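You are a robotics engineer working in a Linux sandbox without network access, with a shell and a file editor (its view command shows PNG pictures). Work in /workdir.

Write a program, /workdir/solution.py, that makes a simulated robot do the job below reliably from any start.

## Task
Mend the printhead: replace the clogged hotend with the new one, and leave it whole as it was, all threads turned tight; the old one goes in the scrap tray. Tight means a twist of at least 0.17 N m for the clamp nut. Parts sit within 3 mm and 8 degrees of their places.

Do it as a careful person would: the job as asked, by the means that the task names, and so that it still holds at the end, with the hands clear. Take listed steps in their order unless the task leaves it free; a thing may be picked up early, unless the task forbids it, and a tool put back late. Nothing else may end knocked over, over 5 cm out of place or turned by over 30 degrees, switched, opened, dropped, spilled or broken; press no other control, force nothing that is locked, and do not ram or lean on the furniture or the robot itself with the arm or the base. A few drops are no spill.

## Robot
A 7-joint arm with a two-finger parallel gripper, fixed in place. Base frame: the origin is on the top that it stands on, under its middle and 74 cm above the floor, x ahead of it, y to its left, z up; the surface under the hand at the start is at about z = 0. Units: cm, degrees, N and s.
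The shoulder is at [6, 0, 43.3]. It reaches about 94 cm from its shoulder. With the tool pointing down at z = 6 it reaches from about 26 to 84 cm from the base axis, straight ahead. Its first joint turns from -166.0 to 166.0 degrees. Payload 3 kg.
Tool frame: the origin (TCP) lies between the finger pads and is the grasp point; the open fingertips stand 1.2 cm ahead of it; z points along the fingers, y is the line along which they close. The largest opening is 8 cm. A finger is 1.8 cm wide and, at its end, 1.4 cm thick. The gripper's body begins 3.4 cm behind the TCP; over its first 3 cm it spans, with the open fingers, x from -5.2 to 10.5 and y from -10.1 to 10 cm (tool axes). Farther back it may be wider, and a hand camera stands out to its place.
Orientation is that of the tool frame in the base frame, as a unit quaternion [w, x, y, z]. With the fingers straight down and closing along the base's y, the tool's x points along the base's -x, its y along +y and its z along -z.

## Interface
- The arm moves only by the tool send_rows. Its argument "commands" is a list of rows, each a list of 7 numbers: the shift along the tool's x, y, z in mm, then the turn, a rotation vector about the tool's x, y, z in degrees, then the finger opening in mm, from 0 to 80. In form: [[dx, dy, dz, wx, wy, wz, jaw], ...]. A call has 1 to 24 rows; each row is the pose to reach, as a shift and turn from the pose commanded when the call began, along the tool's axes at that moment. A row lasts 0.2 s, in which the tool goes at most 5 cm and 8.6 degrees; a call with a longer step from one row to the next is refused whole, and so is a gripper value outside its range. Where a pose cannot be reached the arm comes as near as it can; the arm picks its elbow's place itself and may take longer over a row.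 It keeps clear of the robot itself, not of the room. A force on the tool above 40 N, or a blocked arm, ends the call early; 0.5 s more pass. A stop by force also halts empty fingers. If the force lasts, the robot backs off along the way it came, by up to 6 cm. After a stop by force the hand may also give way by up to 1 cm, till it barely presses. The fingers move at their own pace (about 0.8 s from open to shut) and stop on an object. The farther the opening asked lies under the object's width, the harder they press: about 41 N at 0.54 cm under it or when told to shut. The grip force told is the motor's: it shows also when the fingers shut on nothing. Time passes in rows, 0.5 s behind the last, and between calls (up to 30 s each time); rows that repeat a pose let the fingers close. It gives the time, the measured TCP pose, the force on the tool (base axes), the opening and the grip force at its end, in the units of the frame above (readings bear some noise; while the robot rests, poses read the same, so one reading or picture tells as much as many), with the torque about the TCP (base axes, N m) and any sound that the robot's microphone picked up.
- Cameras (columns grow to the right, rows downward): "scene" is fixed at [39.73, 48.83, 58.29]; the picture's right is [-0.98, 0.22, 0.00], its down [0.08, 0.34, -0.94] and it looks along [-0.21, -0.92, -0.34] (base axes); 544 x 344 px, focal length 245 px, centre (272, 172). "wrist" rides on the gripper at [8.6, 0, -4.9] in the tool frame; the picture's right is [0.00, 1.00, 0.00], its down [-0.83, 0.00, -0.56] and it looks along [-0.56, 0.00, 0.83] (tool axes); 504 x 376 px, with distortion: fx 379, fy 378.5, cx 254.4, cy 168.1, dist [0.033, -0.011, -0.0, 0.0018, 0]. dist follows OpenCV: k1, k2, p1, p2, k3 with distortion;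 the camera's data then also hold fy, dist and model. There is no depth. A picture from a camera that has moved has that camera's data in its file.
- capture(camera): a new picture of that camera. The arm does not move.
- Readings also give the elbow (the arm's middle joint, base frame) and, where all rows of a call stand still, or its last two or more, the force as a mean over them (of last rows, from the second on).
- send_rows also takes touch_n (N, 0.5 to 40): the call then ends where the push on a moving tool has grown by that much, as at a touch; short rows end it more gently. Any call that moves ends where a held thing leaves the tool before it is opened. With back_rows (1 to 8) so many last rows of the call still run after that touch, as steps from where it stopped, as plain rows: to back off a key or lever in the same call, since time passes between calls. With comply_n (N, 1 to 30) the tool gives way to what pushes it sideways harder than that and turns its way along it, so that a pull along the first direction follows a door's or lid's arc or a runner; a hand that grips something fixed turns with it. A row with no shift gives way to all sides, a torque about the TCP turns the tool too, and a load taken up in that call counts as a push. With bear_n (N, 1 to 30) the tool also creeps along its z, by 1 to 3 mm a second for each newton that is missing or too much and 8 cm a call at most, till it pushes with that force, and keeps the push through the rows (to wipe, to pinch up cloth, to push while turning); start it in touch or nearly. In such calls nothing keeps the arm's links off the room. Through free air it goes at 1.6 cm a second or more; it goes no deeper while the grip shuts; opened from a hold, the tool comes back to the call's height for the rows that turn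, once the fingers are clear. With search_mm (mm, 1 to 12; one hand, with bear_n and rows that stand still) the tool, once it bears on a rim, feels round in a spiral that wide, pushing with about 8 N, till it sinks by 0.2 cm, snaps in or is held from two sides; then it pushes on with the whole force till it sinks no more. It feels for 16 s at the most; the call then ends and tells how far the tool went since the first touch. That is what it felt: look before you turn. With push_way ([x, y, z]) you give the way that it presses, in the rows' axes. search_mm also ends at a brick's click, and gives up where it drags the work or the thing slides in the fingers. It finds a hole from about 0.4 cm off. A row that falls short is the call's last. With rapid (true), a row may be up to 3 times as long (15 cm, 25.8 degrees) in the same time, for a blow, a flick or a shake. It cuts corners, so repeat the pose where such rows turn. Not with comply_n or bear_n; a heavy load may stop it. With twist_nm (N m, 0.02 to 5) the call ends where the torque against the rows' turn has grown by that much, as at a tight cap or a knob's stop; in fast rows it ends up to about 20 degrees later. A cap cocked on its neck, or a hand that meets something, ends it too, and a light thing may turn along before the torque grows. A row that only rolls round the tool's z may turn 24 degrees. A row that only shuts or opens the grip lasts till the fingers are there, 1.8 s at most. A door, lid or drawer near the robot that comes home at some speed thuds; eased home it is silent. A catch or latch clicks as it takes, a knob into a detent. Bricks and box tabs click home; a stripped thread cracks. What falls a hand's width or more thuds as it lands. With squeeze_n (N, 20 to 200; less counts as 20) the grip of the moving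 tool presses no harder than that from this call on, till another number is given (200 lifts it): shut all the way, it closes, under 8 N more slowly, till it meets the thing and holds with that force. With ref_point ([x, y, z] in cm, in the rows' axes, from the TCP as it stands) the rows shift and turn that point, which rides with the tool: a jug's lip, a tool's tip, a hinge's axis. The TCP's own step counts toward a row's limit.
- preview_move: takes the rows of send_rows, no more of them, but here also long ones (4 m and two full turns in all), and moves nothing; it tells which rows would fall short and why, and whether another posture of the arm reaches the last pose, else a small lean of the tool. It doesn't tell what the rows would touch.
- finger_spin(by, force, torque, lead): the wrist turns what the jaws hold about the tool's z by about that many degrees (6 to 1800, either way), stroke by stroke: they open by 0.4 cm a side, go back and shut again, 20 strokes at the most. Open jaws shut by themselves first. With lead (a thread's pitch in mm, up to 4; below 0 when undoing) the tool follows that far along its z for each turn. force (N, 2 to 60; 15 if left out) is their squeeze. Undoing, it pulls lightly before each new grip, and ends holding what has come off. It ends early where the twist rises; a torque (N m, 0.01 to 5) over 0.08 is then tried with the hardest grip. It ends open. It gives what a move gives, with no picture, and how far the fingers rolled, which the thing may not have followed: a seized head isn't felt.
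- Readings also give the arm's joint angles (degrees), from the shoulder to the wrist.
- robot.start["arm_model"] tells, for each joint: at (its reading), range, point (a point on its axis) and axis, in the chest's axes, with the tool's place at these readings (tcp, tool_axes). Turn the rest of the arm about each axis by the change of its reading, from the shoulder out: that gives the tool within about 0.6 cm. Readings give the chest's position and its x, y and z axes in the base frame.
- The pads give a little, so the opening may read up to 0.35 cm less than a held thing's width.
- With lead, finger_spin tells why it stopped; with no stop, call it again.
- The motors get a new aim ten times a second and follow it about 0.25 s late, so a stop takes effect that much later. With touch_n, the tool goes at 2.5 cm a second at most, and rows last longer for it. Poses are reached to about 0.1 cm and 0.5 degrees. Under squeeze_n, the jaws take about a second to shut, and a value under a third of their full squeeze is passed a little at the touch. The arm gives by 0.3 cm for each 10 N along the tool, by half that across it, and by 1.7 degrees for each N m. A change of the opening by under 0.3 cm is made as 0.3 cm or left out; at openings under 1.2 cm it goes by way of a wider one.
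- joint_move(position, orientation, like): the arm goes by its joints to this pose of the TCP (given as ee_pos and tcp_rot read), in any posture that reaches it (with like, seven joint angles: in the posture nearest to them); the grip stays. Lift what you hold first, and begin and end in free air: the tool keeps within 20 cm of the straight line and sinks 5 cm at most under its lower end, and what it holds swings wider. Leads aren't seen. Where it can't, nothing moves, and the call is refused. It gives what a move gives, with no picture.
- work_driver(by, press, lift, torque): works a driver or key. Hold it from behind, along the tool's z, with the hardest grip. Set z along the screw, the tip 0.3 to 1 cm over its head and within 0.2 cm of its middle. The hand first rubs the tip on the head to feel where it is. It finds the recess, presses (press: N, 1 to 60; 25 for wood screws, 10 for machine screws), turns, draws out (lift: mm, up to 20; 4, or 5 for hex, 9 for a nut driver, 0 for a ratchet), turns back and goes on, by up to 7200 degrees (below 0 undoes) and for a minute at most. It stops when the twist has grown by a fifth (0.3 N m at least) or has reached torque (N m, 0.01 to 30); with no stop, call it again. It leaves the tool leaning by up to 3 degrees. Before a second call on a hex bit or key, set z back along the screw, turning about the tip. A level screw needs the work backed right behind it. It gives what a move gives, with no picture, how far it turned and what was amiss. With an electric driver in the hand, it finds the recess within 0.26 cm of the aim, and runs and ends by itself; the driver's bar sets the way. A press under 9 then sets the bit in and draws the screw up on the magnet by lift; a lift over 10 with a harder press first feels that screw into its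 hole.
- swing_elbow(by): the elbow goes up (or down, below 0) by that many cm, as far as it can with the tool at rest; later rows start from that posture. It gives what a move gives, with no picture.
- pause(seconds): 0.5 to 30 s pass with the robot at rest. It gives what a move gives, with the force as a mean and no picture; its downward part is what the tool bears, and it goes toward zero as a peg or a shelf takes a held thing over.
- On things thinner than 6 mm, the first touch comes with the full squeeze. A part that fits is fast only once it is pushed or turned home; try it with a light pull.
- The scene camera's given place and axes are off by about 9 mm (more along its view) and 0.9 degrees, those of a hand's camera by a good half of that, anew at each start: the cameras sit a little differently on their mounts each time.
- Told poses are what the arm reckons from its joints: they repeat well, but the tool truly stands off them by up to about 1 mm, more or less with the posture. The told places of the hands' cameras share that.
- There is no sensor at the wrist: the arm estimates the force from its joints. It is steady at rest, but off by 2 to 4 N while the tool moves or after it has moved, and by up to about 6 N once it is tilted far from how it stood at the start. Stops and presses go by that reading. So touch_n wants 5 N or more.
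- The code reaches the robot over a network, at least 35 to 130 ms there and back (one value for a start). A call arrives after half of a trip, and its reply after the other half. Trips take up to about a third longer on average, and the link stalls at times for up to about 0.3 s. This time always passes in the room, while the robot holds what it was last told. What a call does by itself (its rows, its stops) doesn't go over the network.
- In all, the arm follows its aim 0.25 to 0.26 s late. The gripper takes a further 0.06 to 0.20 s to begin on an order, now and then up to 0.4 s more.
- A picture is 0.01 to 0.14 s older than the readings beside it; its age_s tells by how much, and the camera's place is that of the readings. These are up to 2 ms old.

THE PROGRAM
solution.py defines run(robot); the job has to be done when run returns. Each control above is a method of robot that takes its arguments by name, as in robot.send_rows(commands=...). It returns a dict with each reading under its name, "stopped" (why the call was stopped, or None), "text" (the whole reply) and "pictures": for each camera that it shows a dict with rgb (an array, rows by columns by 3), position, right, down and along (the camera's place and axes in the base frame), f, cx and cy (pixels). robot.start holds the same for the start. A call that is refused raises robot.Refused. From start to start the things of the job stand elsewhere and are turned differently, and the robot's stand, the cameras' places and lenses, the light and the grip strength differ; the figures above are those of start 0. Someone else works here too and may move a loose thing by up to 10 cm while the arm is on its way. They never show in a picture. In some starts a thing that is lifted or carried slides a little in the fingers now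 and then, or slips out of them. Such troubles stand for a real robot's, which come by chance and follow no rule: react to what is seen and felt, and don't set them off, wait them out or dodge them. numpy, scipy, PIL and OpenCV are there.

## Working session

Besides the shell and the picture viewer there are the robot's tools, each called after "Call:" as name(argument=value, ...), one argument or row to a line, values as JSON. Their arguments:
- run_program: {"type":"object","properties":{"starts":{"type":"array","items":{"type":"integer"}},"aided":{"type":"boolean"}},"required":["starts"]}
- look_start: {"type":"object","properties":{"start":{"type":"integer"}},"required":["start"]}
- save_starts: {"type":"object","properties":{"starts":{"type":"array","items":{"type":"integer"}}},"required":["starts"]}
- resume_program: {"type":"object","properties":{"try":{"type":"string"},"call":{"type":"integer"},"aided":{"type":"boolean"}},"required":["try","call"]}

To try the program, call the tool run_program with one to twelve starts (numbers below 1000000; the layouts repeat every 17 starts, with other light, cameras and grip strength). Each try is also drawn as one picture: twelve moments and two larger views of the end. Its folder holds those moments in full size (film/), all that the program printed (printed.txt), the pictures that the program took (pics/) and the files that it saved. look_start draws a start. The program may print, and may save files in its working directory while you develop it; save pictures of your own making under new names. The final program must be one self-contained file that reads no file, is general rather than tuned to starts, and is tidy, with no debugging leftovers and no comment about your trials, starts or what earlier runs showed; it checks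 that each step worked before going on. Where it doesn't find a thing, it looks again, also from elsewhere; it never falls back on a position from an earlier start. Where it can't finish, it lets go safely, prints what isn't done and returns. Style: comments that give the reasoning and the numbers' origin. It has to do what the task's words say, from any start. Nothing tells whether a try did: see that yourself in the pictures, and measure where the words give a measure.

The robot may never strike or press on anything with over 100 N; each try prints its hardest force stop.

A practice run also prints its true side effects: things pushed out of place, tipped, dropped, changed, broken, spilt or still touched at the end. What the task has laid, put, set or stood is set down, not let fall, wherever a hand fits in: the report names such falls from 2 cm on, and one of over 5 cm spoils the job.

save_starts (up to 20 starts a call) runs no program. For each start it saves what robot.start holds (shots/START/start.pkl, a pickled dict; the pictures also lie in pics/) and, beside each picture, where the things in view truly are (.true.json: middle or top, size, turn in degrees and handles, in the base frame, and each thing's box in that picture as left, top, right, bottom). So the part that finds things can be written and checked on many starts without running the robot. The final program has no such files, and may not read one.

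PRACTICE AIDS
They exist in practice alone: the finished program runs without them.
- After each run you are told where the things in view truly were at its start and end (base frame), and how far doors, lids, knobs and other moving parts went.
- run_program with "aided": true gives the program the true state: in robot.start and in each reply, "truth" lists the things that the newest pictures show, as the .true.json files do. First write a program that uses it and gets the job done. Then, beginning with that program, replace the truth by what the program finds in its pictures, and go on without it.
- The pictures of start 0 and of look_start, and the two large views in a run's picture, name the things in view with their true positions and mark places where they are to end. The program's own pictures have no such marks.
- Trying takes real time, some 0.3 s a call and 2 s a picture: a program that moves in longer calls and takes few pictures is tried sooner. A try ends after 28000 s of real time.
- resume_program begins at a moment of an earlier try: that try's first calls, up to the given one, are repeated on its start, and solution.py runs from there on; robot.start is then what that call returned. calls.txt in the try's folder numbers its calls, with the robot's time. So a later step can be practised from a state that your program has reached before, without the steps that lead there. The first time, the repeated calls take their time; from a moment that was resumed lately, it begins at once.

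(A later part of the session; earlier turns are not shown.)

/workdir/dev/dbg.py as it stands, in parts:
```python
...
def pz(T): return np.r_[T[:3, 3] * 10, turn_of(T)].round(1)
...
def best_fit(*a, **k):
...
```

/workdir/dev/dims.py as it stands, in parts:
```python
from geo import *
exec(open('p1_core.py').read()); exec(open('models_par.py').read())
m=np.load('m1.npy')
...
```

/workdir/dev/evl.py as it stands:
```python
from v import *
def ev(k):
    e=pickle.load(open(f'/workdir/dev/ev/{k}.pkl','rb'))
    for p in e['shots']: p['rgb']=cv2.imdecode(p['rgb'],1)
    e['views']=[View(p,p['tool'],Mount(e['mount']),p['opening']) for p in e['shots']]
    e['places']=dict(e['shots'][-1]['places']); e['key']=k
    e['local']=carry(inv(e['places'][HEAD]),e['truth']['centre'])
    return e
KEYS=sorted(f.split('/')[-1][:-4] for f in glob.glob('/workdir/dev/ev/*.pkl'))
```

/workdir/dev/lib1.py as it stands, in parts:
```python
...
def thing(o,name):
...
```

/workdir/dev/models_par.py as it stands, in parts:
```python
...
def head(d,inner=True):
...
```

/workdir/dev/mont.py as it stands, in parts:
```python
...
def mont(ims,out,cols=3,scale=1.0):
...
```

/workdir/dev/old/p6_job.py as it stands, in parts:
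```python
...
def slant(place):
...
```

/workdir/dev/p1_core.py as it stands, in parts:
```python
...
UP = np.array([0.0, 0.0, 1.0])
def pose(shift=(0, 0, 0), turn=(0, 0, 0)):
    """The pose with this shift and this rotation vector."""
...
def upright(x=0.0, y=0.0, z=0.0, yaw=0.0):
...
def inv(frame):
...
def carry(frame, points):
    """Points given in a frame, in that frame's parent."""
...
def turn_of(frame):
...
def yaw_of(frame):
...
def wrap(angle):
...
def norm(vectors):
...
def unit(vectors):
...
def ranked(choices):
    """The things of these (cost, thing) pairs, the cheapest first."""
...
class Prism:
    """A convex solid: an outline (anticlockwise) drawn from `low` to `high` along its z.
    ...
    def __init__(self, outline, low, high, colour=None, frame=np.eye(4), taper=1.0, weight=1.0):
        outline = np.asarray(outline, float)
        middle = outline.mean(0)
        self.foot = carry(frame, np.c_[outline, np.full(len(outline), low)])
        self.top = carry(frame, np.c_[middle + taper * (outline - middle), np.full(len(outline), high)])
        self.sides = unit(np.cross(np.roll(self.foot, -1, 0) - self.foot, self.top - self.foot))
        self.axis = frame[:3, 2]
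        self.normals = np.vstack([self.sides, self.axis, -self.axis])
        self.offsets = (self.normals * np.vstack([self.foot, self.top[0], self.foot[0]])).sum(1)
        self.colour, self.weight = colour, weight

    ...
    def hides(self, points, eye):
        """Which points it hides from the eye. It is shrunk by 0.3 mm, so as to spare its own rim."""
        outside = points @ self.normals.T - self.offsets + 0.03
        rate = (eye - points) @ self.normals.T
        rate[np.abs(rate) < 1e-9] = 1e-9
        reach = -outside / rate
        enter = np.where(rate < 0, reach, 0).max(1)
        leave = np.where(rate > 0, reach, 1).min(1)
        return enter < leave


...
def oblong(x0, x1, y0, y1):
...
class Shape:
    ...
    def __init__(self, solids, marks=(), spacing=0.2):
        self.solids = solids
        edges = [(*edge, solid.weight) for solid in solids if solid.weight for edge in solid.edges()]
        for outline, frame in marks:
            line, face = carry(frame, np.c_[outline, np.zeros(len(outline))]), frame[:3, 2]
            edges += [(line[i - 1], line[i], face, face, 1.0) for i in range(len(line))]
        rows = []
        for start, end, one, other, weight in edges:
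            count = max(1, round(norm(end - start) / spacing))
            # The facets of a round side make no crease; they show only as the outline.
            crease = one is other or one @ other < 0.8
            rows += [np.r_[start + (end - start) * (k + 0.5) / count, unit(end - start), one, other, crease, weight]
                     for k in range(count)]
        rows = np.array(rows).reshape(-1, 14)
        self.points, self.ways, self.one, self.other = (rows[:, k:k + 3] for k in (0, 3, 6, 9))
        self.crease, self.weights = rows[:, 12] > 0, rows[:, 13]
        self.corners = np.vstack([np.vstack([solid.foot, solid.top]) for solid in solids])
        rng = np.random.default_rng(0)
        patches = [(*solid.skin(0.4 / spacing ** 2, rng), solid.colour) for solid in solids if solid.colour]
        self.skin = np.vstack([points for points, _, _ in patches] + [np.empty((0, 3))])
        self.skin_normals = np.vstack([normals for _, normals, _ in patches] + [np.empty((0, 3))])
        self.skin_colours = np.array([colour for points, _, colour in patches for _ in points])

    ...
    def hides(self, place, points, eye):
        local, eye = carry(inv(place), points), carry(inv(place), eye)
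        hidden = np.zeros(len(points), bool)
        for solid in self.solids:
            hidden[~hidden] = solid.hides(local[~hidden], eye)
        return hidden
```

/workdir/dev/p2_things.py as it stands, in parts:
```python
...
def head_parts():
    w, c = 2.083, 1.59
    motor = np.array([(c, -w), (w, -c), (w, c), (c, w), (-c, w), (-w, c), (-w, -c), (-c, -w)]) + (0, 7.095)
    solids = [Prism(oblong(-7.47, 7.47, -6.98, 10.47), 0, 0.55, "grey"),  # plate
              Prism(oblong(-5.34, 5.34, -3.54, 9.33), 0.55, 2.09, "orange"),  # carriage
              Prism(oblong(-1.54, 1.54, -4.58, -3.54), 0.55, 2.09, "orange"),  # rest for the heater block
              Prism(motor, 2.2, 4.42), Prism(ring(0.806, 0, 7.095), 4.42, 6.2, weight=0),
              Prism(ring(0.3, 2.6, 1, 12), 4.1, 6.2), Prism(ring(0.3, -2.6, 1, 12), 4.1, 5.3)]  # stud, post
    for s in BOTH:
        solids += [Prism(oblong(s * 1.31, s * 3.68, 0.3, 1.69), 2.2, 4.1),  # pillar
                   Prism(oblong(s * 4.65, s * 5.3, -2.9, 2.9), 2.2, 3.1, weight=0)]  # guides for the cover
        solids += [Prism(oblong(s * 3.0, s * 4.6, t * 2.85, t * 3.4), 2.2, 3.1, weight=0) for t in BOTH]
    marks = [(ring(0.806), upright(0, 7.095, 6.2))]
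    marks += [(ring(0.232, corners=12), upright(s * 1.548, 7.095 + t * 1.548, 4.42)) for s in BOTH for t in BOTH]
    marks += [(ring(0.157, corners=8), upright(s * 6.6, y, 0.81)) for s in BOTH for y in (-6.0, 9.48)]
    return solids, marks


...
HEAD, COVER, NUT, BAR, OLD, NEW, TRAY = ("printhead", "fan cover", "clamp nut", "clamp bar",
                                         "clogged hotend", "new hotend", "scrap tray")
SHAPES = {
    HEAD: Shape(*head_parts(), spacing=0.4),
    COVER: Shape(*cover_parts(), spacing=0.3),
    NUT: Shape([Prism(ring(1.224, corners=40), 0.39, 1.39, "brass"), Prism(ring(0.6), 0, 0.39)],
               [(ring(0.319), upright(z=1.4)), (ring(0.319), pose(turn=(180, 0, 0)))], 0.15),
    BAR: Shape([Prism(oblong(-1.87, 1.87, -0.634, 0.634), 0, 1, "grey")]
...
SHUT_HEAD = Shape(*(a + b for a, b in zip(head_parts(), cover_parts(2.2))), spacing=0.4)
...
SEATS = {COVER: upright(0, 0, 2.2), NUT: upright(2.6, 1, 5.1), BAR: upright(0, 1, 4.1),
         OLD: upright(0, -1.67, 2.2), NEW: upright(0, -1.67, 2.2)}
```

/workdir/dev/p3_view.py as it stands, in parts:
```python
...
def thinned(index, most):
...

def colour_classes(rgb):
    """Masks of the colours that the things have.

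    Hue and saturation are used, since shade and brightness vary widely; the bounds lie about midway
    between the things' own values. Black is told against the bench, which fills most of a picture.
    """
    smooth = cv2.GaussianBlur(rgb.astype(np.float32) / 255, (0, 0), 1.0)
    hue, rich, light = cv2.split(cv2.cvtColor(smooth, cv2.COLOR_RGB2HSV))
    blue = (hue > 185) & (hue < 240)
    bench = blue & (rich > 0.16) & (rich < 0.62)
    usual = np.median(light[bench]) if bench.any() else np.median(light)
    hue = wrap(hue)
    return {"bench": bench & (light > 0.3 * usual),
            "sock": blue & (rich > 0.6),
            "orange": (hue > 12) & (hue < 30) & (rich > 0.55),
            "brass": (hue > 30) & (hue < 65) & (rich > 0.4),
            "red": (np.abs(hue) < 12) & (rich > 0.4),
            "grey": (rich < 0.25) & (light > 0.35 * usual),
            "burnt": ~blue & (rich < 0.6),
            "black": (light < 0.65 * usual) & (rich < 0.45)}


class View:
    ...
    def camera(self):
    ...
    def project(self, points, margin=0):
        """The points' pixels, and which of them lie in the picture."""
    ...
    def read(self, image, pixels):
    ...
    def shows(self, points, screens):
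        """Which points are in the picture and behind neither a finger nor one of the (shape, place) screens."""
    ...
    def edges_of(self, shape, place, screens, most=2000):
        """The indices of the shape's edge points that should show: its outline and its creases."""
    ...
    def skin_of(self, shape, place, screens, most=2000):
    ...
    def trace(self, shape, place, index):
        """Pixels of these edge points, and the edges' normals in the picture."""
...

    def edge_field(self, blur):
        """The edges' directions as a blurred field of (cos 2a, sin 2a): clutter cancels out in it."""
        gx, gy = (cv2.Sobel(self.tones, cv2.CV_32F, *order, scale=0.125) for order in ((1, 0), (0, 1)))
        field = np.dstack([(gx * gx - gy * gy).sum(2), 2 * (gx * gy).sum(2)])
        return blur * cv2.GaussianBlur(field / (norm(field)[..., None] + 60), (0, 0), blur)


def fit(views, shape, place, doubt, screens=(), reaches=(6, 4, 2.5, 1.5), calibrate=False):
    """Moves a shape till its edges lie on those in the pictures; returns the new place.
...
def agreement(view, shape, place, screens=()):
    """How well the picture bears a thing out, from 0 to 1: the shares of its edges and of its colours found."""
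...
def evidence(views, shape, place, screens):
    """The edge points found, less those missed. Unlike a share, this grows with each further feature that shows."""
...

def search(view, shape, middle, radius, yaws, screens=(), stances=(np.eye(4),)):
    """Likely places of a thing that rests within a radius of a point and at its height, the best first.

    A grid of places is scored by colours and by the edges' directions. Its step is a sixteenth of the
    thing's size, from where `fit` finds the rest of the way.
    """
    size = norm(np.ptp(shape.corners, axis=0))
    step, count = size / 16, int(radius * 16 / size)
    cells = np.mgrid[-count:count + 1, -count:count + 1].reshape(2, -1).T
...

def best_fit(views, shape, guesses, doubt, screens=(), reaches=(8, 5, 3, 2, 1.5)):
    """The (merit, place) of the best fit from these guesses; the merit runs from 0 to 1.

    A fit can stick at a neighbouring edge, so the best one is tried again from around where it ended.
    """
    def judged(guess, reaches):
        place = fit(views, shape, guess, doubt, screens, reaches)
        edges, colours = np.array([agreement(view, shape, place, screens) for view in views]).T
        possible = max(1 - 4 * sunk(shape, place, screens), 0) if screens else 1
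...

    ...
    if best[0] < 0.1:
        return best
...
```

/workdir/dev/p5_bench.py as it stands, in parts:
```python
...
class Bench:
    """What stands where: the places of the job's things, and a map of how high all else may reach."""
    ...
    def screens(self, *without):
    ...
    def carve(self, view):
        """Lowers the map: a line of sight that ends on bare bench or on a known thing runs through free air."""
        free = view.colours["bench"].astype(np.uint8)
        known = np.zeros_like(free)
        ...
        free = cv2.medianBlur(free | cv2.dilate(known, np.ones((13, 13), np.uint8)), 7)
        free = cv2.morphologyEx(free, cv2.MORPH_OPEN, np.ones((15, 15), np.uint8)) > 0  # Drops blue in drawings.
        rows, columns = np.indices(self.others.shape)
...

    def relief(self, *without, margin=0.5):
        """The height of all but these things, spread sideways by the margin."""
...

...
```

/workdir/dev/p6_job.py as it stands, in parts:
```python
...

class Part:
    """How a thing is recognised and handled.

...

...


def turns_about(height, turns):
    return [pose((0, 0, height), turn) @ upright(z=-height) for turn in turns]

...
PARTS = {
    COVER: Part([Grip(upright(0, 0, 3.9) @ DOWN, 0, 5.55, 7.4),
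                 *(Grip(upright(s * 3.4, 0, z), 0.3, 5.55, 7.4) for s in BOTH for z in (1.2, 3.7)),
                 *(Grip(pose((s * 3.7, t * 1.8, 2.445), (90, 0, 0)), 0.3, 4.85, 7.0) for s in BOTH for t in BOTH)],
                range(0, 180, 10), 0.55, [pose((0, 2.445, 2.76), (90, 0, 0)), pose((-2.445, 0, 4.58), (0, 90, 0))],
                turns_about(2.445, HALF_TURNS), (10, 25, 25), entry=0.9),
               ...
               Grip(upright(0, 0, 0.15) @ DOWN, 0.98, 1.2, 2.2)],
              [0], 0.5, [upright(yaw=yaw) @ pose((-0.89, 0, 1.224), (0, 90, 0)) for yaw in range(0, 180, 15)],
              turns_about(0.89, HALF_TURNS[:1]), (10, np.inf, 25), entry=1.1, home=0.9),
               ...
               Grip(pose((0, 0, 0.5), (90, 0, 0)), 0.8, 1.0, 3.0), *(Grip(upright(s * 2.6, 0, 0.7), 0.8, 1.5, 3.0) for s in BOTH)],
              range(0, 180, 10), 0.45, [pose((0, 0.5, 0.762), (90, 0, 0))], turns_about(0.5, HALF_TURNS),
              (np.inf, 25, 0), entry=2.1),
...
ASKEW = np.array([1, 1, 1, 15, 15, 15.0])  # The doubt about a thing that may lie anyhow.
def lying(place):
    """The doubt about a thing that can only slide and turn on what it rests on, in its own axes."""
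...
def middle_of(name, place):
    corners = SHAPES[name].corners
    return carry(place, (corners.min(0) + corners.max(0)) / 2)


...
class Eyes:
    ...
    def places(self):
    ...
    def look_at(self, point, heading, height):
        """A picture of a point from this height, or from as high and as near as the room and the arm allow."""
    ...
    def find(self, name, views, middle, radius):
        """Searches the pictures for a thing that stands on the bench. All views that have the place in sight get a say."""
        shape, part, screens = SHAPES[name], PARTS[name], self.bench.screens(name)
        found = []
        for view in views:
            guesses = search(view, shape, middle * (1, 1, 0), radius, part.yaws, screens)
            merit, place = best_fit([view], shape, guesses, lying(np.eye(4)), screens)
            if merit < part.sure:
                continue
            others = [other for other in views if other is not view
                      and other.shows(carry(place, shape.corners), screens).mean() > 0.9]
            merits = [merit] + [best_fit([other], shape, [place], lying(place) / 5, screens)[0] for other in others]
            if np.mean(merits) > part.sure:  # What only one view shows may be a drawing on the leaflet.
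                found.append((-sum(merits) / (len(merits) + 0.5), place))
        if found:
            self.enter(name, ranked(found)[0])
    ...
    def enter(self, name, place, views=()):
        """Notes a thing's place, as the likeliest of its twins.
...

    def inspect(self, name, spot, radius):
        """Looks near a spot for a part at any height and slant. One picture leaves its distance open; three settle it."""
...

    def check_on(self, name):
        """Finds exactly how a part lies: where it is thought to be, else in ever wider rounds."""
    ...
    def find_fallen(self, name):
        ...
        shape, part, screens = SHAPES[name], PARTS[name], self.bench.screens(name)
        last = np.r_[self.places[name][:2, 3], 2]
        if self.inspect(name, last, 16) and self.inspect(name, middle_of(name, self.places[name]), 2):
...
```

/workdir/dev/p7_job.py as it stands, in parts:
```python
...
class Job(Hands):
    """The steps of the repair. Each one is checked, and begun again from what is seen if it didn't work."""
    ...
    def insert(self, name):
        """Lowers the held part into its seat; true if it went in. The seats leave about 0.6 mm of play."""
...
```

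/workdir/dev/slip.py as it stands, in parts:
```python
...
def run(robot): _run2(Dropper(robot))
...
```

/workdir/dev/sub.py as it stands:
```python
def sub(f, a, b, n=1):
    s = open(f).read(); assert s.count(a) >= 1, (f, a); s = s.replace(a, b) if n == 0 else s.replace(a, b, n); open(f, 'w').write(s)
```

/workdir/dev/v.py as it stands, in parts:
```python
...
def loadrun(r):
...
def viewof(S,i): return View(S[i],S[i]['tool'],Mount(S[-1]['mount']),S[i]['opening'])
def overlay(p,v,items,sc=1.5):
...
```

View /workdir/pics/m.png

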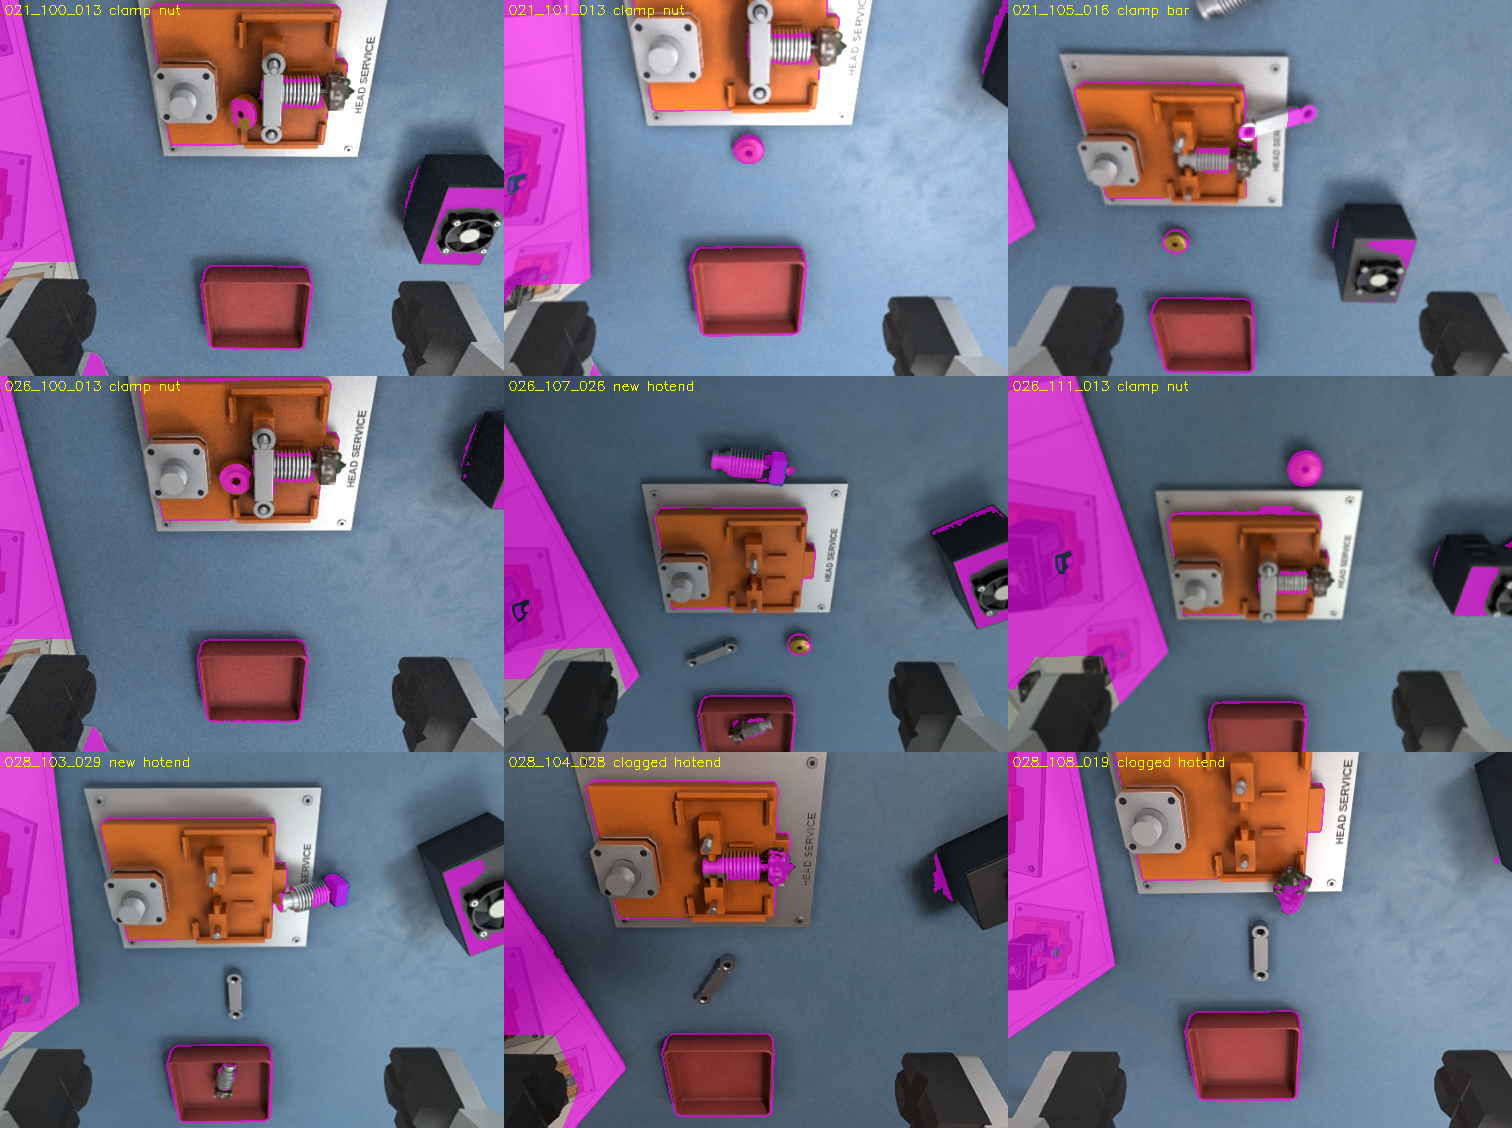

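```bash
cd /workdir/dev && cat > /tmp/t.py <<'EOF'
import sys; sys.path.insert(0,'/workdir/dev')
from evl import *
e=ev('028_105_027'); n=BAR; sh=SHAPES[n]; H=e['places'][HEAD]; scr=[(SHAPES[m],T) for m,T in e['places'].items() if m!=n]
T=upright(*e['truth']['centre'][:2],0,e['truth']['yaw']); print(pz(inv(H)@T))
print([np.round(agreement(v,sh,T,scr),2) for v in e['views']])
m,P=best_fit(e['views'],sh,[T],ASKEW,scr); print(m,pz(inv(H)@P),[np.round(agreement(v,sh,P,scr),2) for v in e['views']])
for v in e['views']:
    print([ (inv(H)@g)[:2,3].round(1).tolist() for g in search(v,sh,np.r_[e['places'][n][:2,3],0],16,PARTS[n].yaws,scr,PARTS[n].stances)])
S=loadrun('028_start109'); H=S[7]['places'][HEAD]
for i in range(1,7):
    v=viewof(S,i); G=search(v,SHAPES[TRAY],H[:3,3]*(1,1,0),45,PARTS[TRAY].yaws,[(SHUT_HEAD,H)])
    print(i,[(round(r[0],2),(inv(H)@r[1])[:2,3].round(1).tolist()) for r in (best_fit([v],SHAPES[TRAY],[g],lying(np.eye(4)),[(SHUT_HEAD,H)]) for g in G[:4])],[(inv(H)@g)[:2,3].round(1).tolist() for g in G[:4]])
    print('   true',best_fit([v],SHAPES[TRAY],[H@upright(-28.7,2.1)],lying(np.eye(4)),[(SHUT_HEAD,H)])[0])
EOF
python3 /tmp/t.py
```

```text
[-114.3    2.8    0.     0.     0.     7.8]
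[array([0.33, 0.91]), array([0.28, 1.  ]), array([0.31, 0.6 ])]
0.5381132619249853 [-114.4    0.7    0.1   -0.7    0.6    8.3] [array([0.57, 0.71]), array([0.72, 1.  ]), array([0.55, 0.79])]
[[-6.4, -5.5], [-6.3, 6.2], [-6.4, 0.7], [-6.4, -1.3], [-5.7, 4.9], [-0.5, 8.9], [-0.7, 9.2], [-6.9, 2.5]]
[[-8.4, -0.2], [-11.2, 0.0], [-11.1, -0.5], [-8.2, 0.5], [-8.7, 0.6], [-7.5, 0.6], [-6.0, 5.9], [-6.5, 5.9]]
[[-6.6, 6.5], [-6.4, 0.7], [-5.4, 4.0], [-6.8, 6.8], [-4.8, -1.4], [-11.2, 0.0], [-5.8, -3.2], [-5.1, 8.1]]
1 [(np.float64(0.08), [-24.6, 1.0]), (np.float64(0.1), [-24.1, 0.7]), (np.float64(0.21), [-25.3, 1.4]), (np.float64(0.18), [-26.7, 5.0])] [[-23.7, 1.0], [-23.7, 1.0], [-23.7, 1.0], [-25.2, 5.6]]
   true 0.8286845887166389
2 [] []
   true 0.0
3 [(np.float64(0.38), [-24.4, 1.8]), (np.float64(0.45), [-24.9, 2.4]), (np.float64(0.39), [-24.4, 1.8]), (np.float64(0.19), [-25.4, -0.1])] [[-24.5, 1.8], [-25.2, 2.5], [-25.2, 2.5], [-25.3, -0.5]]
   true 0.0
4 [(np.float64(0.04), [0.9, 0.8]), (np.float64(0.05), [0.8, 0.7]), (np.float64(0.05), [0.8, 4.4]), (np.float64(0.03), [-0.9, 3.8])] [[0.8, 0.8], [0.8, 0.8], [0.8, 3.8], [-0.7, 3.8]]
   true 0.0
5 [(np.float64(0.37), [-25.8, 2.5]), (np.float64(0.35), [-26.3, 2.0]), (np.float64(0.32), [-26.5, 3.9]), (np.float64(0.52), [-27.4, 3.4])] [[-26.0, 3.3], [-26.0, 1.8], [-26.0, 3.3], [-26.0, 3.3]]
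   true 0.8761750700117898
6 [(np.float64(0.88), [-28.7, 2.1]), (np.float64(0.63), [-28.1, 2.2]), (np.float64(0.62), [-28.1, 2.2]), (np.float64(0.89), [-28.7, 2.1])] [[-28.3, 2.6], [-27.5, 1.8], [-26.8, 2.6], [-27.5, 1.8]]
   true 0.8982042113309575
```

```bash
cd /workdir/dev && cat > /tmp/e.py <<'EOF'
import sys; sys.path.insert(0,'/workdir/dev')
from sub import sub
s=open('p3_view.py').read()
a=s.index('def search('); b=s.index('def best_fit(')
s=s[:a]+'''def grid(middle, radius, step):
    """Spots on the bench within a radius of a point, and their indices on a square grid."""
    count = int(radius / step)
    cells = np.mgrid[-count:count + 1, -count:count + 1].reshape(2, -1).T
    cells = cells[norm(cells) <= count + 0.5]
    return np.c_[middle[:2] + cells * step, np.zeros(len(cells))], cells + count


def level(points):
    return np.zeros(points.shape[:-1])


def search(views, shape, middle, radius, turns, screens=(), ground=level):
    """Likely places of a thing that rests on the ground within a radius of a point, in one of these turns.

    A grid of places is scored by colours and by the edges' directions; the eight best are returned. The grid's
    step is a sixteenth of the thing's size, from where `fit` finds the rest of the way.
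    """
    step = shape.size / 16
    spots, cells = grid(middle, radius, step)
    centres, scorers, hits = spots + UP * (ground(spots) + shape.middle[2])[:, None], [], np.zeros(len(spots))
    for view in views:
        pixels, keep = view.project(centres)
        if keep.any():
            scale = view.focal[0] / np.median(norm(centres[keep] - view.camera[:3, 3]))
            scorers.append(view.scorer(shape, screens, max(1.0, 0.5 * step * scale)))
            for name in np.unique(shape.skin_colours):  # Only spots with all of the thing's colours nearby are scored.
                keep &= view.read(blurred(view.colours[name], 0.8 * shape.size * scale), pixels) > 0.008
            hits += keep
    keep = hits >= max(len(scorers) - 1, 1)
    tiles, spots, scored = cells[keep] // 12, spots[keep], []
    for tile, turn in product(np.unique(tiles, axis=0), turns):
        turned = turn @ pose(-shape.middle)
        group = spots[(tiles == tile).all(1)]
        outline = carry(turned, shape.points[thinned(np.arange(len(shape.points)), 150)])
        group[:, 2] = (ground(group[:, None] + outline) - outline[:, 2]).max(1)
        score = sum(scorer(group, turned) for scorer in scorers)
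        scored += [(-score[k], pose(group[k]) @ turned) for k in np.argsort(-score)[:2] if score[k] > 0]
    best = []
    for place in ranked(scored):
        if len(best) < 8 and all(norm(carry(place, shape.middle) - carry(other, shape.middle)) > 2.5 * step
                                 or norm(turn_of(inv(other) @ place)) > 25 for other in best):
            best.append(place)
    return best


def strange_spots(views, shape, middle, radius, ground):
    """The two spots where all views best show something of about the thing's size that the known things don't explain."""
    spots, _ = grid(middle, radius, shape.size / 16)
    spots[:, 2] = ground(spots) + shape.middle[2]
    score = np.zeros(len(spots))
    for view in views:
        pixels, inside = view.project(spots)
        size = shape.size * view.focal[0] / norm(middle - view.camera[:3, 3])
        score += inside * view.read(blurred(view.strange, size / 2) - 2 * blurred(view.strange, 2 * size), pixels)
    for _ in range(2):
        if score.max() > 0.2:
            yield (spot := spots[score.argmax()])
            score[norm((spots - spot)[:, :2]) < shape.size / 2] = 0


'''+s[b:]
open('p3_view.py','w').write(s)
sub('p3_view.py','''def colour_classes(rgb):''','''def blurred(mask, width):
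    return cv2.blur(mask.astype(np.float32), (int(width) + 1,) * 2)


def colour_classes(rgb):''')
sub('p3_view.py','''    def edge_field(self, blur):
        """The edges' directions as a blurred field of (cos 2a, sin 2a): clutter cancels out in it."""
        gx, gy = (cv2.Sobel(self.tones, cv2.CV_32F, *order, scale=0.125) for order in ((1, 0), (0, 1)))
        field = np.dstack([(gx * gx - gy * gy).sum(2), 2 * (gx * gy).sum(2)])
        return blur * cv2.GaussianBlur(field / (norm(field)[..., None] + 60), (0, 0), blur)
''','''    def scorer(self, shape, screens, blur):
        """A function that scores a thing, turned one way, at many spots near each other: the same edges show at all.

        The edges' directions are kept as a blurred field of (cos 2a, sin 2a), in which clutter cancels out.
        """
        gx, gy = (cv2.Sobel(self.tones, cv2.CV_32F, *order, scale=0.125) for order in ((1, 0), (0, 1)))
        field = np.dstack([(gx * gx - gy * gy).sum(2), 2 * (gx * gy).sum(2)])
        field = blur * cv2.GaussianBlur(field / (norm(field)[..., None] + 60), (0, 0), blur)
        colours = {name: cv2.GaussianBlur(self.colours[name].astype(np.float32), (0, 0), blur / 2)
                   for name in np.unique(shape.skin_colours)}

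        def score(spots, turned):
            place = pose(np.median(spots, axis=0)) @ turned
            edges, skin = self.edges_of(shape, place, screens, 200), self.skin_of(shape, place, screens, 120)
            if len(edges) < 20 or len(skin) < 8:
                return np.zeros(len(spots))
            nx, ny = self.trace(shape, place, edges)[1].T
            found = self.read(field, self.project(spots[:, None] + carry(turned, shape.points[edges]))[0])
            total = (found * np.c_[nx * nx - ny * ny, 2 * nx * ny]).sum((1, 2)) / max(len(edges), 50)
            pixels = self.project(spots[:, None] + carry(turned, shape.skin[skin]))[0]
            for name, mask in colours.items():
                own = shape.skin_colours[skin] == name
                total += self.read(mask, pixels[:, own]).sum(1) / max(own.sum(), 1) / len(colours)
            return total

        return score

    def expected(self, screens):
        """For each colour, where these things should show it. The higher solid is drawn over the lower one."""
        solids = [(carry(place, solid.corners), solid.colour) for shape, place in screens for solid in shape.solids]
        names, image = [None, *self.colours], np.full(self.size[::-1], 255, np.uint8)
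        for corners, colour in sorted(solids, key=lambda solid: solid[0][:, 2].max()):
            pixels, inside = self.project(corners)
            if inside.any():
                cv2.fillConvexPoly(image, cv2.convexHull(np.rint(pixels).astype(np.int32)), names.index(colour))
        return {name: blurred(image == k, 4) > 0 for k, name in enumerate(names)}

    def discount(self, screens):
        """Marks what the known things don't explain as strange; what they do explain counts half for another thing."""
        expected = self.expected([*screens, *self.fingers])
        plain = self.colours["bench"] | self.colours["orange"] | self.colours["red"]
        known = np.any([expected[name] & mask for name, mask in self.colours.items()], axis=0)
        unsure = expected[None] | expected["black"]  # Steel and the cover's sheen come in many shades.
        self.strange = cv2.medianBlur(np.uint8(~(plain | known | unsure)), 5)
        for name in ("grey", "burnt", "black"):
            self.colours[name] = self.colours[name] * np.where(known | unsure, 0.5, 1) * (name == "black" or ~plain)
''')
sub('p1_core.py','''        self.sides = unit(''','''        self.corners = np.vstack([self.foot, self.top])
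        self.sides = unit(''')
sub('p1_core.py','''        self.corners = np.vstack([np.vstack([solid.foot, solid.top]) for solid in solids])
''','''        self.corners = np.vstack([solid.corners for solid in solids])
        self.middle, self.size = (self.corners.min(0) + self.corners.max(0)) / 2, norm(np.ptp(self.corners, axis=0))
''')
sub('p6_job.py','''    corners = SHAPES[name].corners
    return carry(place, (corners.min(0) + corners.max(0)) / 2)
''','''    return carry(place, SHAPES[name].middle)
''')
sub('p2_things.py','Prism(oblong(s * 1.31, s * 3.68, 0.3, 1.69), 2.2, 4.1),','Prism(oblong(s * 1.31, s * 3.68, 0.3, 1.69), 2.2, 4.1, "orange"),')
sub('p2_things.py','-2.9, 2.9), 2.2, 3.1, weight=0)]','-2.9, 2.9), 2.2, 3.1, "orange", weight=0)]')
sub('p2_things.py','t * 3.4), 2.2, 3.1, weight=0)','t * 3.4), 2.2, 3.1, "orange", weight=0)')
# bench
s=open('p5_bench.py').read()
a=s.index('        free = view.colours["bench"]'); b=s.index('        free = cv2.morphologyEx')
s=s[:a]+'''        known = np.any(list(view.expected(self.screens()).values()), axis=0)
        free = cv2.medianBlur(np.uint8(view.colours["bench"] | (blurred(known, 8) > 0)), 7)
'''+s[b:]
a=s.index('    def relief(')
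s=s[:a]+'''    def heights(self, *without):
        """A finer map, of how high the known things reach, all but these."""
        solids = [carry(place, solid.corners) for shape, place in self.screens(*without) for solid in shape.solids]
        heights = np.zeros((round(2 * self.HALF / self.CELL),) * 2, np.float32)
        for corners in sorted(solids, key=lambda corners: corners[:, 2].max()):
            outline = cv2.convexHull(((corners[:, :2] - self.corner) / self.CELL).astype(np.int32))
            cv2.fillConvexPoly(heights, outline, corners[:, 2].max())
        return heights

    def disc(self, radius):
        return cv2.getStructuringElement(cv2.MORPH_ELLIPSE, (2 * round(radius / self.CELL) + 1,) * 2)

    def relief(self, *without, margin=0.5):
        """The height of all but these things, known or not, spread sideways by the margin."""
        unknown = cv2.resize(self.others, None, fx=1 / self.CELL, fy=1 / self.CELL, interpolation=cv2.INTER_NEAREST)
        return cv2.dilate(np.maximum(self.heights(*without), unknown), self.disc(margin))

    def ground(self, name):
        """The height that a thing would come to rest on, as a function of points. A near miss of an edge counts."""
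        return partial(self.under, cv2.erode(self.heights(name), self.disc(0.4)))

    def under(self, heights, points):
        cells = np.clip((points[..., :2] - self.corner) / self.CELL, 0, len(heights) - 1).astype(int)
        return heights[cells[..., 1], cells[..., 0]]

    def room(self, relief, points):
        """How far the lowest of these points is above the relief."""
        return np.min(points[:, 2] - self.under(relief, points))
'''
open('p5_bench.py','w').write(s)
EOF
python3 /tmp/e.py; python3 --version; grep -n "search(\|stances\|\.yaws" p6_job.py p7_job.py
```

```text
Python 3.13.15
p6_job.py:14:    `grips` has the usual grip first. `yaws` are the turns that look different, `stances` the other ways it can
p6_job.py:20:    def __init__(self, grips, yaws, sure, stances=(), twins=(), toil=(np.inf,) * 3, entry=0.0, home=0.3):
p6_job.py:21:        self.grips, self.yaws, self.sure, self.toil, self.entry, self.home = grips, yaws, sure, toil, entry, home
p6_job.py:22:        self.stances, self.twins = [np.eye(4), *stances], [np.eye(4), *twins]
p6_job.py:134:        guesses = search(view, SHUT_HEAD, np.zeros(3), 88, range(0, 360, 15))
p6_job.py:143:            guesses = search(view, SHUT_HEAD, spot, 40, range(0, 360, 10))
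p6_job.py:168:            guesses = search(view, SHUT_HEAD, head[:3, 3], 5, [yaw_of(head)]) + [head]
p6_job.py:186:            guesses = search(view, shape, middle * (1, 1, 0), radius, part.yaws, screens)
p6_job.py:243:            guesses += search(view, shape, np.r_[spot[:2], z], radius, part.yaws, screens, part.stances)[:3]
p6_job.py:265:            guesses = search(view, shape, spot, 35, part.yaws, screens, part.stances)
```

```bash
cd /workdir/dev && cat > /tmp/e.py <<'EOF'
import sys; sys.path.insert(0,'/workdir/dev')
from sub import sub
s=open('p6_job.py').read()
a=s.index('class Part:'); b=s.index('def turns_about(')
s=s[:a]+'''def spun(yaws, tilts=((0, 0, 0),)):
    return [upright(yaw=yaw) @ pose(turn=tilt) for tilt in tilts for yaw in yaws]


class Part:
    """How a thing is recognised and handled.

    `grips` has the usual grip first. `yaws` are the turns that look different when it is upright, `tilts` lay it
    on its other faces, and `twins` are the turns that keep its outline. From `sure` on, a fit's merit counts. `toil`
    is the work left if it rests on its end (x up or down), on its side (y) or on its top. At `entry` over its seat
    it can first touch the head; below `home` it is past all that it could perch on.
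    """

    def __init__(self, grips, yaws, sure, tilts=(), twins=(), toil=(np.inf,) * 3, entry=0.0, home=0.3):
        self.grips, self.sure, self.toil, self.entry, self.home = grips, sure, toil, entry, home
        self.hold, self.jaw = grips[0].pinch @ upright(z=-grips[0].back), grips[0].jaw
        self.twins = [np.eye(4), *twins]
        self.upright = spun(yaws)
        self.flat = self.upright + spun(range(0, 180, 12), tilts)
        leans, ups = [], []  # Every way to lean on something, some 25 degrees apart.
        for by, about in product(range(0, 181, 22), range(0, 360, 10)):
            lean = carry(upright(yaw=about), (by, 0, 0))
            if all(pose(turn=lean)[2, :3] @ up < 0.93 for up in ups):
                leans.append(lean)
                ups += [(pose(turn=lean) @ twin)[2, :3] for twin in self.twins]
        self.askew = spun(range(0, 360, 20), leans)


'''+s[b:]
open('p6_job.py','w').write(s)
sub('p6_job.py','[pose((0, 2.445, 2.76), (90, 0, 0)), pose((-2.445, 0, 4.58), (0, 90, 0))]','[(90, 0, 0), (180, 0, 0), (-90, 0, 0), (0, 90, 0), (0, -90, 0)]')
sub('p6_job.py','[upright(yaw=yaw) @ pose((-0.89, 0, 1.224), (0, 90, 0)) for yaw in range(0, 180, 15)]','[(0, 90, 0), (0, -90, 0), (180, 0, 0)]')
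sub('p6_job.py','[pose((0, 0.5, 0.762), (90, 0, 0))]','[(90, 0, 0)]')
sub('p6_job.py','search(view, SHUT_HEAD, np.zeros(3), 88, range(0, 360, 15))','search([view], SHUT_HEAD, np.zeros(3), 88, spun(range(0, 360, 15)))')
sub('p6_job.py','search(view, SHUT_HEAD, spot, 40, range(0, 360, 10))','search([view], SHUT_HEAD, spot, 40, spun(range(0, 360, 10)))')
sub('p6_job.py','search(view, SHUT_HEAD, head[:3, 3], 5, [yaw_of(head)])','search([view], SHUT_HEAD, carry(head, SHUT_HEAD.middle), 5, spun([yaw_of(head)]))')
s=open('p6_job.py').read()
a=s.index('        found = []\n        for view in views:\n            guesses = search(view'); b=s.index('        if found:')
s=s[:a]+'''        found = []
        for view in views:
            guesses = search([view], shape, middle, radius, part.upright, screens)
            merit, place = best_fit([view], shape, guesses, lying(np.eye(4)), screens)
            if merit < part.sure:
                continue
            showing = [other for other in views
                       if other is view or other.shows(carry(place, shape.corners), screens).mean() > 0.9]
            merit, place = best_fit(showing, shape, [place], lying(place), screens)
            if merit > 0.9 * part.sure:  # What only one view shows may be a drawing on the leaflet, and counts less.
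                found.append((-merit * len(showing) / (len(showing) + 0.5), place))
'''+s[b:]
a=s.index('    def inspect('); b=s.index('    def check_on(')
s=s[:a]+'''    def make_out(self, name, views, spot, radius):
        """The (merit, place) of a part that may lie anyhow, on the bench or on other things."""
        shape, part, screens, ground = SHAPES[name], PARTS[name], self.bench.screens(name), self.bench.ground(name)
        for view in views:
            view.discount(screens)
        guesses = [self.places[name], self.places[HEAD] @ SEATS[name]]
        guesses += search(views, shape, spot, radius, part.flat, screens, ground)
        for where in strange_spots(views, shape, spot, radius + 2, ground):
            guesses += search(views, shape, where, shape.size / 3, part.askew, (), ground)
        return best_fit(views, shape, guesses, ASKEW, screens)

    def inspect(self, name, spot, radius):
        """Looks near a spot for a part at any height and slant. One picture leaves its distance open; three settle it."""
        self.arm.jaw = 8.0  # Wide open, the fingers hide least.
        views = [self.look_at(spot, yaw_of(self.places[HEAD]) + turn, spot[2] + 11 + 0.7 * radius) for turn in (-80, 0, 80)]
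        merit, place = self.make_out(name, views, spot, radius)
        if merit < 0.65 * PARTS[name].sure:  # One view in three may be blocked.
            return False
        self.enter(name, place, views)
        self.enter(name, fit(views, SHAPES[name], self.places[name], ASKEW / 3, self.bench.screens(name), (3, 2, 1.5)), views)
        for view in views:
            self.bench.carve(view)
        return True

'''+s[b:]
open('p6_job.py','w').write(s)
sub('p6_job.py','''        shape, part, screens = SHAPES[name], PARTS[name], self.bench.screens(name)
        last = np.r_''','''        last = np.r_''')
sub('p6_job.py','''            guesses = search(view, shape, spot, 35, part.yaws, screens, part.stances)
            merit, place = best_fit([view], shape, guesses, ASKEW / 3, screens)
            if merit > 0.8 * part.sure and''','''            merit, place = self.make_out(name, [view], spot, 35)
            if merit > 0.8 * PARTS[name].sure and''')
EOF
python3 /tmp/e.py; cat > bm.py <<'EOF'
"""bm.py [pattern...]: runs make_out + enter on the saved events"""
import os; os.environ['OMP_NUM_THREADS']=os.environ['OPENBLAS_NUM_THREADS']='1'
from evl import *
import fnmatch, multiprocessing as mp
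cv2.setNumThreads(1)
def one(k,verbose=False):
    e=ev(k); n=e['name']; j=Job.__new__(Job); j.bench=Bench(e['places'][HEAD]); j.bench.places=e['places']; t=time.time()
    was=e['places'][n]; tr=e['truth']
    if e['wide']: spot,rad=np.r_[was[:2,3],2],16
    else:
        spot,rad=middle_of(n,was),3
        if norm((spot-tr['centre'])[:2])>5: spot=np.array(tr['centre'])+(0.7,0.7,0)
    m,P=j.make_out(n,e['views'],spot,rad)
    j.enter(n,P,e['views']); j.enter(n,fit(e['views'],SHAPES[n],j.places[n],ASKEW/3,j.bench.screens(n),(3,2,1.5)),e['views']); P=j.places[n]
    err=norm(middle_of(n,P)-tr['centre']); sl=slant(P); dy=wrap(yaw_of(P)-tr['yaw'])
    ok=err<(0.45 if e['wide'] else 0.3) and (n in (OLD,NEW) or abs(sl-tr['tilt'])<10 or (n==BAR and abs(180-sl-tr['tilt'])<10))
    if n==COVER and (tr['tilt']<10 or tr['tilt']>170) and abs(dy)>20: ok=False
    return k,n,e['wide'],ok,m,err,sl,tr['tilt'],dy,e['local'],time.time()-t,P
if __name__=='__main__':
    ks=[k for k in KEYS if not sys.argv[1:] or any(fnmatch.fnmatch(k,p) for p in sys.argv[1:])]
    with mp.Pool(2) as p: R=p.map(one,ks,1)
    pickle.dump(R,open('/tmp/bm.pkl','wb'))
    for k,n,w,ok,m,err,sl,tt,dy,l,t,P in R:
        if not ok or m<0.8*PARTS[n].sure or len(R)<15: print(k,n,'wide'*int(w),'OK' if ok else 'BAD',f'm {m:.2f} err {err:.2f} tilt {sl:.0f}/{tt} dy {dy:.0f}',l.round(1),f'{t:.0f}s')
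    print(sum(r[3] for r in R),len(R),'mean time',np.mean([r[10] for r in R]))
EOF
python3 -c "
from v import *
for n,p in PARTS.items(): print(n,len(p.flat),len(p.askew))"; python3 bm.py '028_105*' '028_108*' '028_111_021' '028_109*'
```

```text
fan cover 93 324
clamp nut 46 630
clamp bar 33 324
clogged hotend 36 324
new hotend 36 324
scrap tray 18 648
028_105_019 clamp nut  OK m 0.51 err 0.16 tilt 178/180 dy -142 [11.2  1.2  0.7] 20s
028_105_027 clamp bar wide BAD m 0.55 err 0.22 tilt 66/0 dy 1 [-11.4   0.3   0.5] 47s
028_105_030 clamp bar  OK m 0.52 err 0.20 tilt 0/0 dy -180 [-11.4   0.3   0.5] 12s
028_108_019 clogged hotend wide OK m 0.47 err 0.17 tilt 53/50 dy 178 [-6.5 -2.5  2.7] 53s
028_108_022 clogged hotend  OK m 0.36 err 0.17 tilt 48/50 dy -142 [-6.5 -2.5  2.7] 18s
028_108_025 clamp bar  OK m 0.61 err 0.03 tilt 0/0 dy -0 [-14.    0.    0.5] 19s
028_109_020 clogged hotend  OK m 0.51 err 0.10 tilt 21/109 dy -1 [-25.5   1.7   2.3] 25s
028_109_026 new hotend wide OK m 0.47 err 0.07 tilt 25/84 dy -16 [ 8.4 -1.6  1.3] 21s
028_109_029 new hotend  OK m 0.50 err 0.13 tilt 24/84 dy -16 [ 8.4 -1.6  1.3] 23s
8 9 mean time 26.44471263885498
```

```bash
cd /workdir/dev && python3 -c "
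from bm import *
import cProfile,pstats
cProfile.run('one(\"028_108_019\")','/tmp/prof')
pstats.Stats('/tmp/prof').sort_stats('cumtime').print_stats(22)" | cut -c1-130 | tail -26
```

```text
   ncalls  tottime  percall  cumtime  percall filename:lineno(function)
        1    0.000    0.000   58.280   58.280 {built-in method builtins.exec}
        1    0.001    0.001   58.280   58.280 <string>:1(<module>)
        1    0.001    0.001   58.279   58.279 /workdir/dev/bm.py:6(one)
        1    0.004    0.004   57.810   57.810 <string>:247(make_out)
        3    0.420    0.140   48.321   16.107 <string>:257(search)
2423/2399    0.035    0.000   47.376    0.020 {built-in method builtins.sum}
     7056    0.022    0.000   46.694    0.007 <string>:281(<genexpr>)
     5292    1.790    0.000   46.672    0.009 <string>:144(score)
    11379    0.500    0.000   38.052    0.003 <string>:82(shows)
    67704    3.618    0.000   35.968    0.001 <string>:166(hides)
   598527   17.405    0.000   29.834    0.000 <string>:113(hides)
     5973    0.515    0.000   26.277    0.004 <string>:89(edges_of)
     5406    0.214    0.000   15.123    0.003 <string>:96(skin_of)
  1313962   14.396    0.000   14.396    0.000 {method 'reduce' of 'numpy.ufunc' objects}
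14601/14563    0.015    0.000    9.768    0.001 {built-in method builtins.max}
        1    0.000    0.000    9.444    9.444 <string>:306(best_fit)
       38    0.001    0.000    9.443    0.249 <string>:311(judged)
    32359    3.952    0.000    9.111    0.000 <string>:66(project)
       39    0.096    0.002    7.194    0.184 <string>:181(fit)
       27    0.000    0.000    6.886    0.255 <string>:317(<genexpr>)
   601199    0.273    0.000    6.227    0.000 {method 'max' of 'numpy.ndarray' objects}
   600364    0.266    0.000    6.166    0.000 {method 'min' of 'numpy.ndarray' objects}
```

```bash
cd /workdir/dev && cat > /tmp/e.py <<'EOF'
import sys; sys.path.insert(0,'/workdir/dev')
from sub import sub
sub('p1_core.py','''        outside = points @ self.normals.T - self.offsets + 0.03
        rate = (eye - points) @ self.normals.T
        rate[np.abs(rate) < 1e-9] = 1e-9
        reach = -outside / rate
        enter = np.where(rate < 0, reach, 0).max(1)
        leave = np.where(rate > 0, reach, 1).min(1)
        return enter < leave
''','''        inside = (self.offsets - 0.03)[:, None] - self.normals @ points.T
        rate = self.normals @ (eye - points).T + 1e-9
        reach = inside / rate  # The share of the way to the eye at which each face is passed.
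        return np.where(rate < 0, reach, 0).max(0) < np.where(rate > 0, reach, 1).min(0)
''')
sub('p1_core.py','''        local, eye = carry(inv(place), points), carry(inv(place), eye)
        hidden = np.zeros(len(points), bool)
        for solid in self.solids:
            hidden[~hidden] = solid.hides(local[~hidden], eye)
        return hidden
''','''        """Which points it hides from the eye. Only solids whose surrounding ball is in the way are asked."""
        local, eye = carry(inv(place), points), carry(inv(place), eye)
        to_balls = self.centres - eye
        near = (to_balls ** 2).sum(1)[:, None] - (to_balls @ unit(local - eye).T) ** 2 < self.radii[:, None] ** 2
        hidden = np.zeros(len(points), bool)
        for k in np.flatnonzero(near.any(1)):
            hidden[near[k]] |= self.solids[k].hides(local[near[k]], eye)
        return hidden
''')
sub('p1_core.py','''        rng = np.random.default_rng(0)
        patches''','''        self.centres = np.array([solid.corners.mean(0) for solid in solids])
        self.radii = np.array([norm(solid.corners - solid.corners.mean(0)).max() for solid in solids])
        rng = np.random.default_rng(0)
        patches''')
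EOF
python3 /tmp/e.py; python3 -c "
from bm import *
import cProfile,pstats
cProfile.run('print(one(\"028_108_019\")[:8])','/tmp/prof')
pstats.Stats('/tmp/prof').sort_stats('tottime').print_stats(10)" | cut -c1-130 | tail -20
```

```text
Thu Dec 31 02:19:19 2026    /tmp/prof

         11211113 function calls (11211049 primitive calls) in 34.835 seconds

   Ordered by: internal time
   List reduced from 271 to 10 due to restriction <10>

   ncalls  tottime  percall  cumtime  percall filename:lineno(function)
   189290    4.665    0.000    5.945    0.000 <string>:113(hides)
   698648    4.473    0.000    4.473    0.000 {method 'reduce' of 'numpy.ufunc' objects}
    32359    3.868    0.000    8.977    0.000 <string>:66(project)
    67704    2.921    0.000   13.178    0.000 <string>:165(hides)
    14785    2.088    0.000    2.650    0.000 <string>:78(read)
   214419    2.065    0.000    2.126    0.000 <string>:36(carry)
     5292    1.799    0.000   29.532    0.006 <string>:144(score)
    97077    0.663    0.000    1.096    0.000 <string>:70(<genexpr>)
    13143    0.595    0.000    1.109    0.000 <string>:18(thinned)
```

```bash
cd /workdir/dev && (time python3 bm.py) > /tmp/bm.txt 2>&1; cat /tmp/bm.txt
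```

```text
Still running in the background as job /tmp/bash_jobs.1000/87cb6383b28d (pid 7207).
```

```bash
cat /tmp/bm.txt
```

```text
026_100_013 clamp nut wide BAD m 0.62 err 0.18 tilt 9/180 dy -15 [-1.2  3.   2.9] 12s
026_100_016 clamp nut  BAD m 0.59 err 0.17 tilt 19/180 dy -16 [-1.2  3.   2.9] 11s
026_101_038 new hotend wide BAD m 0.08 err 47.22 tilt 26/90 dy -120 [13.3 -3.7  1.1] 0s
026_102_020 clogged hotend  BAD m 0.36 err 0.77 tilt 0/90 dy -0 [-27.8   2.2   1.5] 8s
026_106_013 clamp nut wide BAD m 0.41 err 1.36 tilt 69/122 dy 59 [12.8 -6.4  1.4] 12s
026_106_017 clamp nut  BAD m 0.35 err 0.65 tilt 74/122 dy -142 [12.8 -6.4  1.4] 13s
026_108_044 clamp nut wide BAD m 0.10 err 18.61 tilt 107/90 dy -33 [ -8.9 -21.7   1.3] 8s
026_110_013 clamp nut wide BAD m 0.08 err 24.91 tilt 16/101 dy -140 [23.8 12.6  1.4] 0s
026_111_013 clamp nut wide BAD m 0.64 err 0.25 tilt 10/0 dy 15 [ 9.8 -2.   0.7] 12s
028_100_054 fan cover  BAD m 0.56 err 0.40 tilt 91/180 dy 179 [  2.9 -14.4   2.9] 8s
028_101_020 clogged hotend  BAD m 0.46 err 0.52 tilt 11/90 dy 3 [-27.    1.9   1.5] 15s
028_103_065 fan cover  BAD m 0.83 err 0.12 tilt 0/0 dy -180 [  4.2 -24.8   2.9] 8s
028_105_027 clamp bar wide BAD m 0.55 err 0.22 tilt 66/0 dy 1 [-11.4   0.3   0.5] 24s
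028_110_009 fan cover wide BAD m 0.10 err 36.99 tilt 90/0 dy -80 [ -1.5 -31.5   2.9] 10s
028_111_012 fan cover  BAD m 0.46 err 0.50 tilt 92/180 dy 1 [  2.4 -15.4   2.9] 14s
028_111_015 fan cover  BAD m 0.48 err 0.46 tilt 92/180 dy -179 [  2.5 -15.6   2.9] 8s
102 118 mean time 14.217579455698951

real	14m3.067s
user	27m23.847s
sys	0m2.835s
```

```bash
cd /workdir/dev && cat > /tmp/t.py <<'EOF'
import sys; sys.path.insert(0,'/workdir/dev')
from evl import *
ims=[]; sh=SHAPES[COVER]
for k in ('028_100_054','028_111_015','028_103_065'):
    e=ev(k); tr=e['truth']; scr=[(SHAPES[m],T) for m,T in e['places'].items() if m!=COVER]
    for v in e['views']: v.discount(scr)
    best=None
    for T in ([upright(*tr['centre'],tr['yaw'])@pose(turn=(tr['tilt'],0,0))@pose(-sh.middle)]):
        P=fit(e['views'],sh,T,ASKEW/3,scr,(5,3,2,1.5)); print(k,middle_of(COVER,P),tr['centre'],[np.round(agreement(v,sh,P,scr),2) for v in e['views']],[round(evidence(e['views'],sh,P@t,scr)) for t in PARTS[COVER].twins])
    for p,v in zip(e['shots'],e['views']):
        q=dict(p); q['rgb']=(255*(p['rgb']/255.)**0.55).astype(np.uint8)
        im=overlay(q,v,[(sh,P)],2); c=(v.project(middle_of(COVER,P))[0]*2).astype(int); im=np.pad(im,((250,250),(250,250),(0,0)))[c[1]+20:c[1]+480,c[0]:c[0]+500]; ims.append(im)
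mont(ims,'/workdir/pics/m.png',3)
EOF
python3 /tmp/t.py
```

```text
028_100_054 [ 37.17 -12.61   2.81] [37.2, -12.6, 2.9] [array([0.82, 0.94]), array([0.79, 0.98]), array([0.74, 0.99])] [335, 99, 149, 260]
028_111_015 [34.52 18.53  2.76] [34.5, 18.5, 2.9] [array([0.82, 0.94]), array([0.75, 0.99]), array([0.66, 0.99])] [294, 65, 93, 236]
028_103_065 [-2.78 45.62  2.94] [-2.8, 45.7, 2.9] [array([0.78, 0.98]), array([0.69, 0.92]), array([0.72, 0.98])] [327, 160, 110, 388]
```

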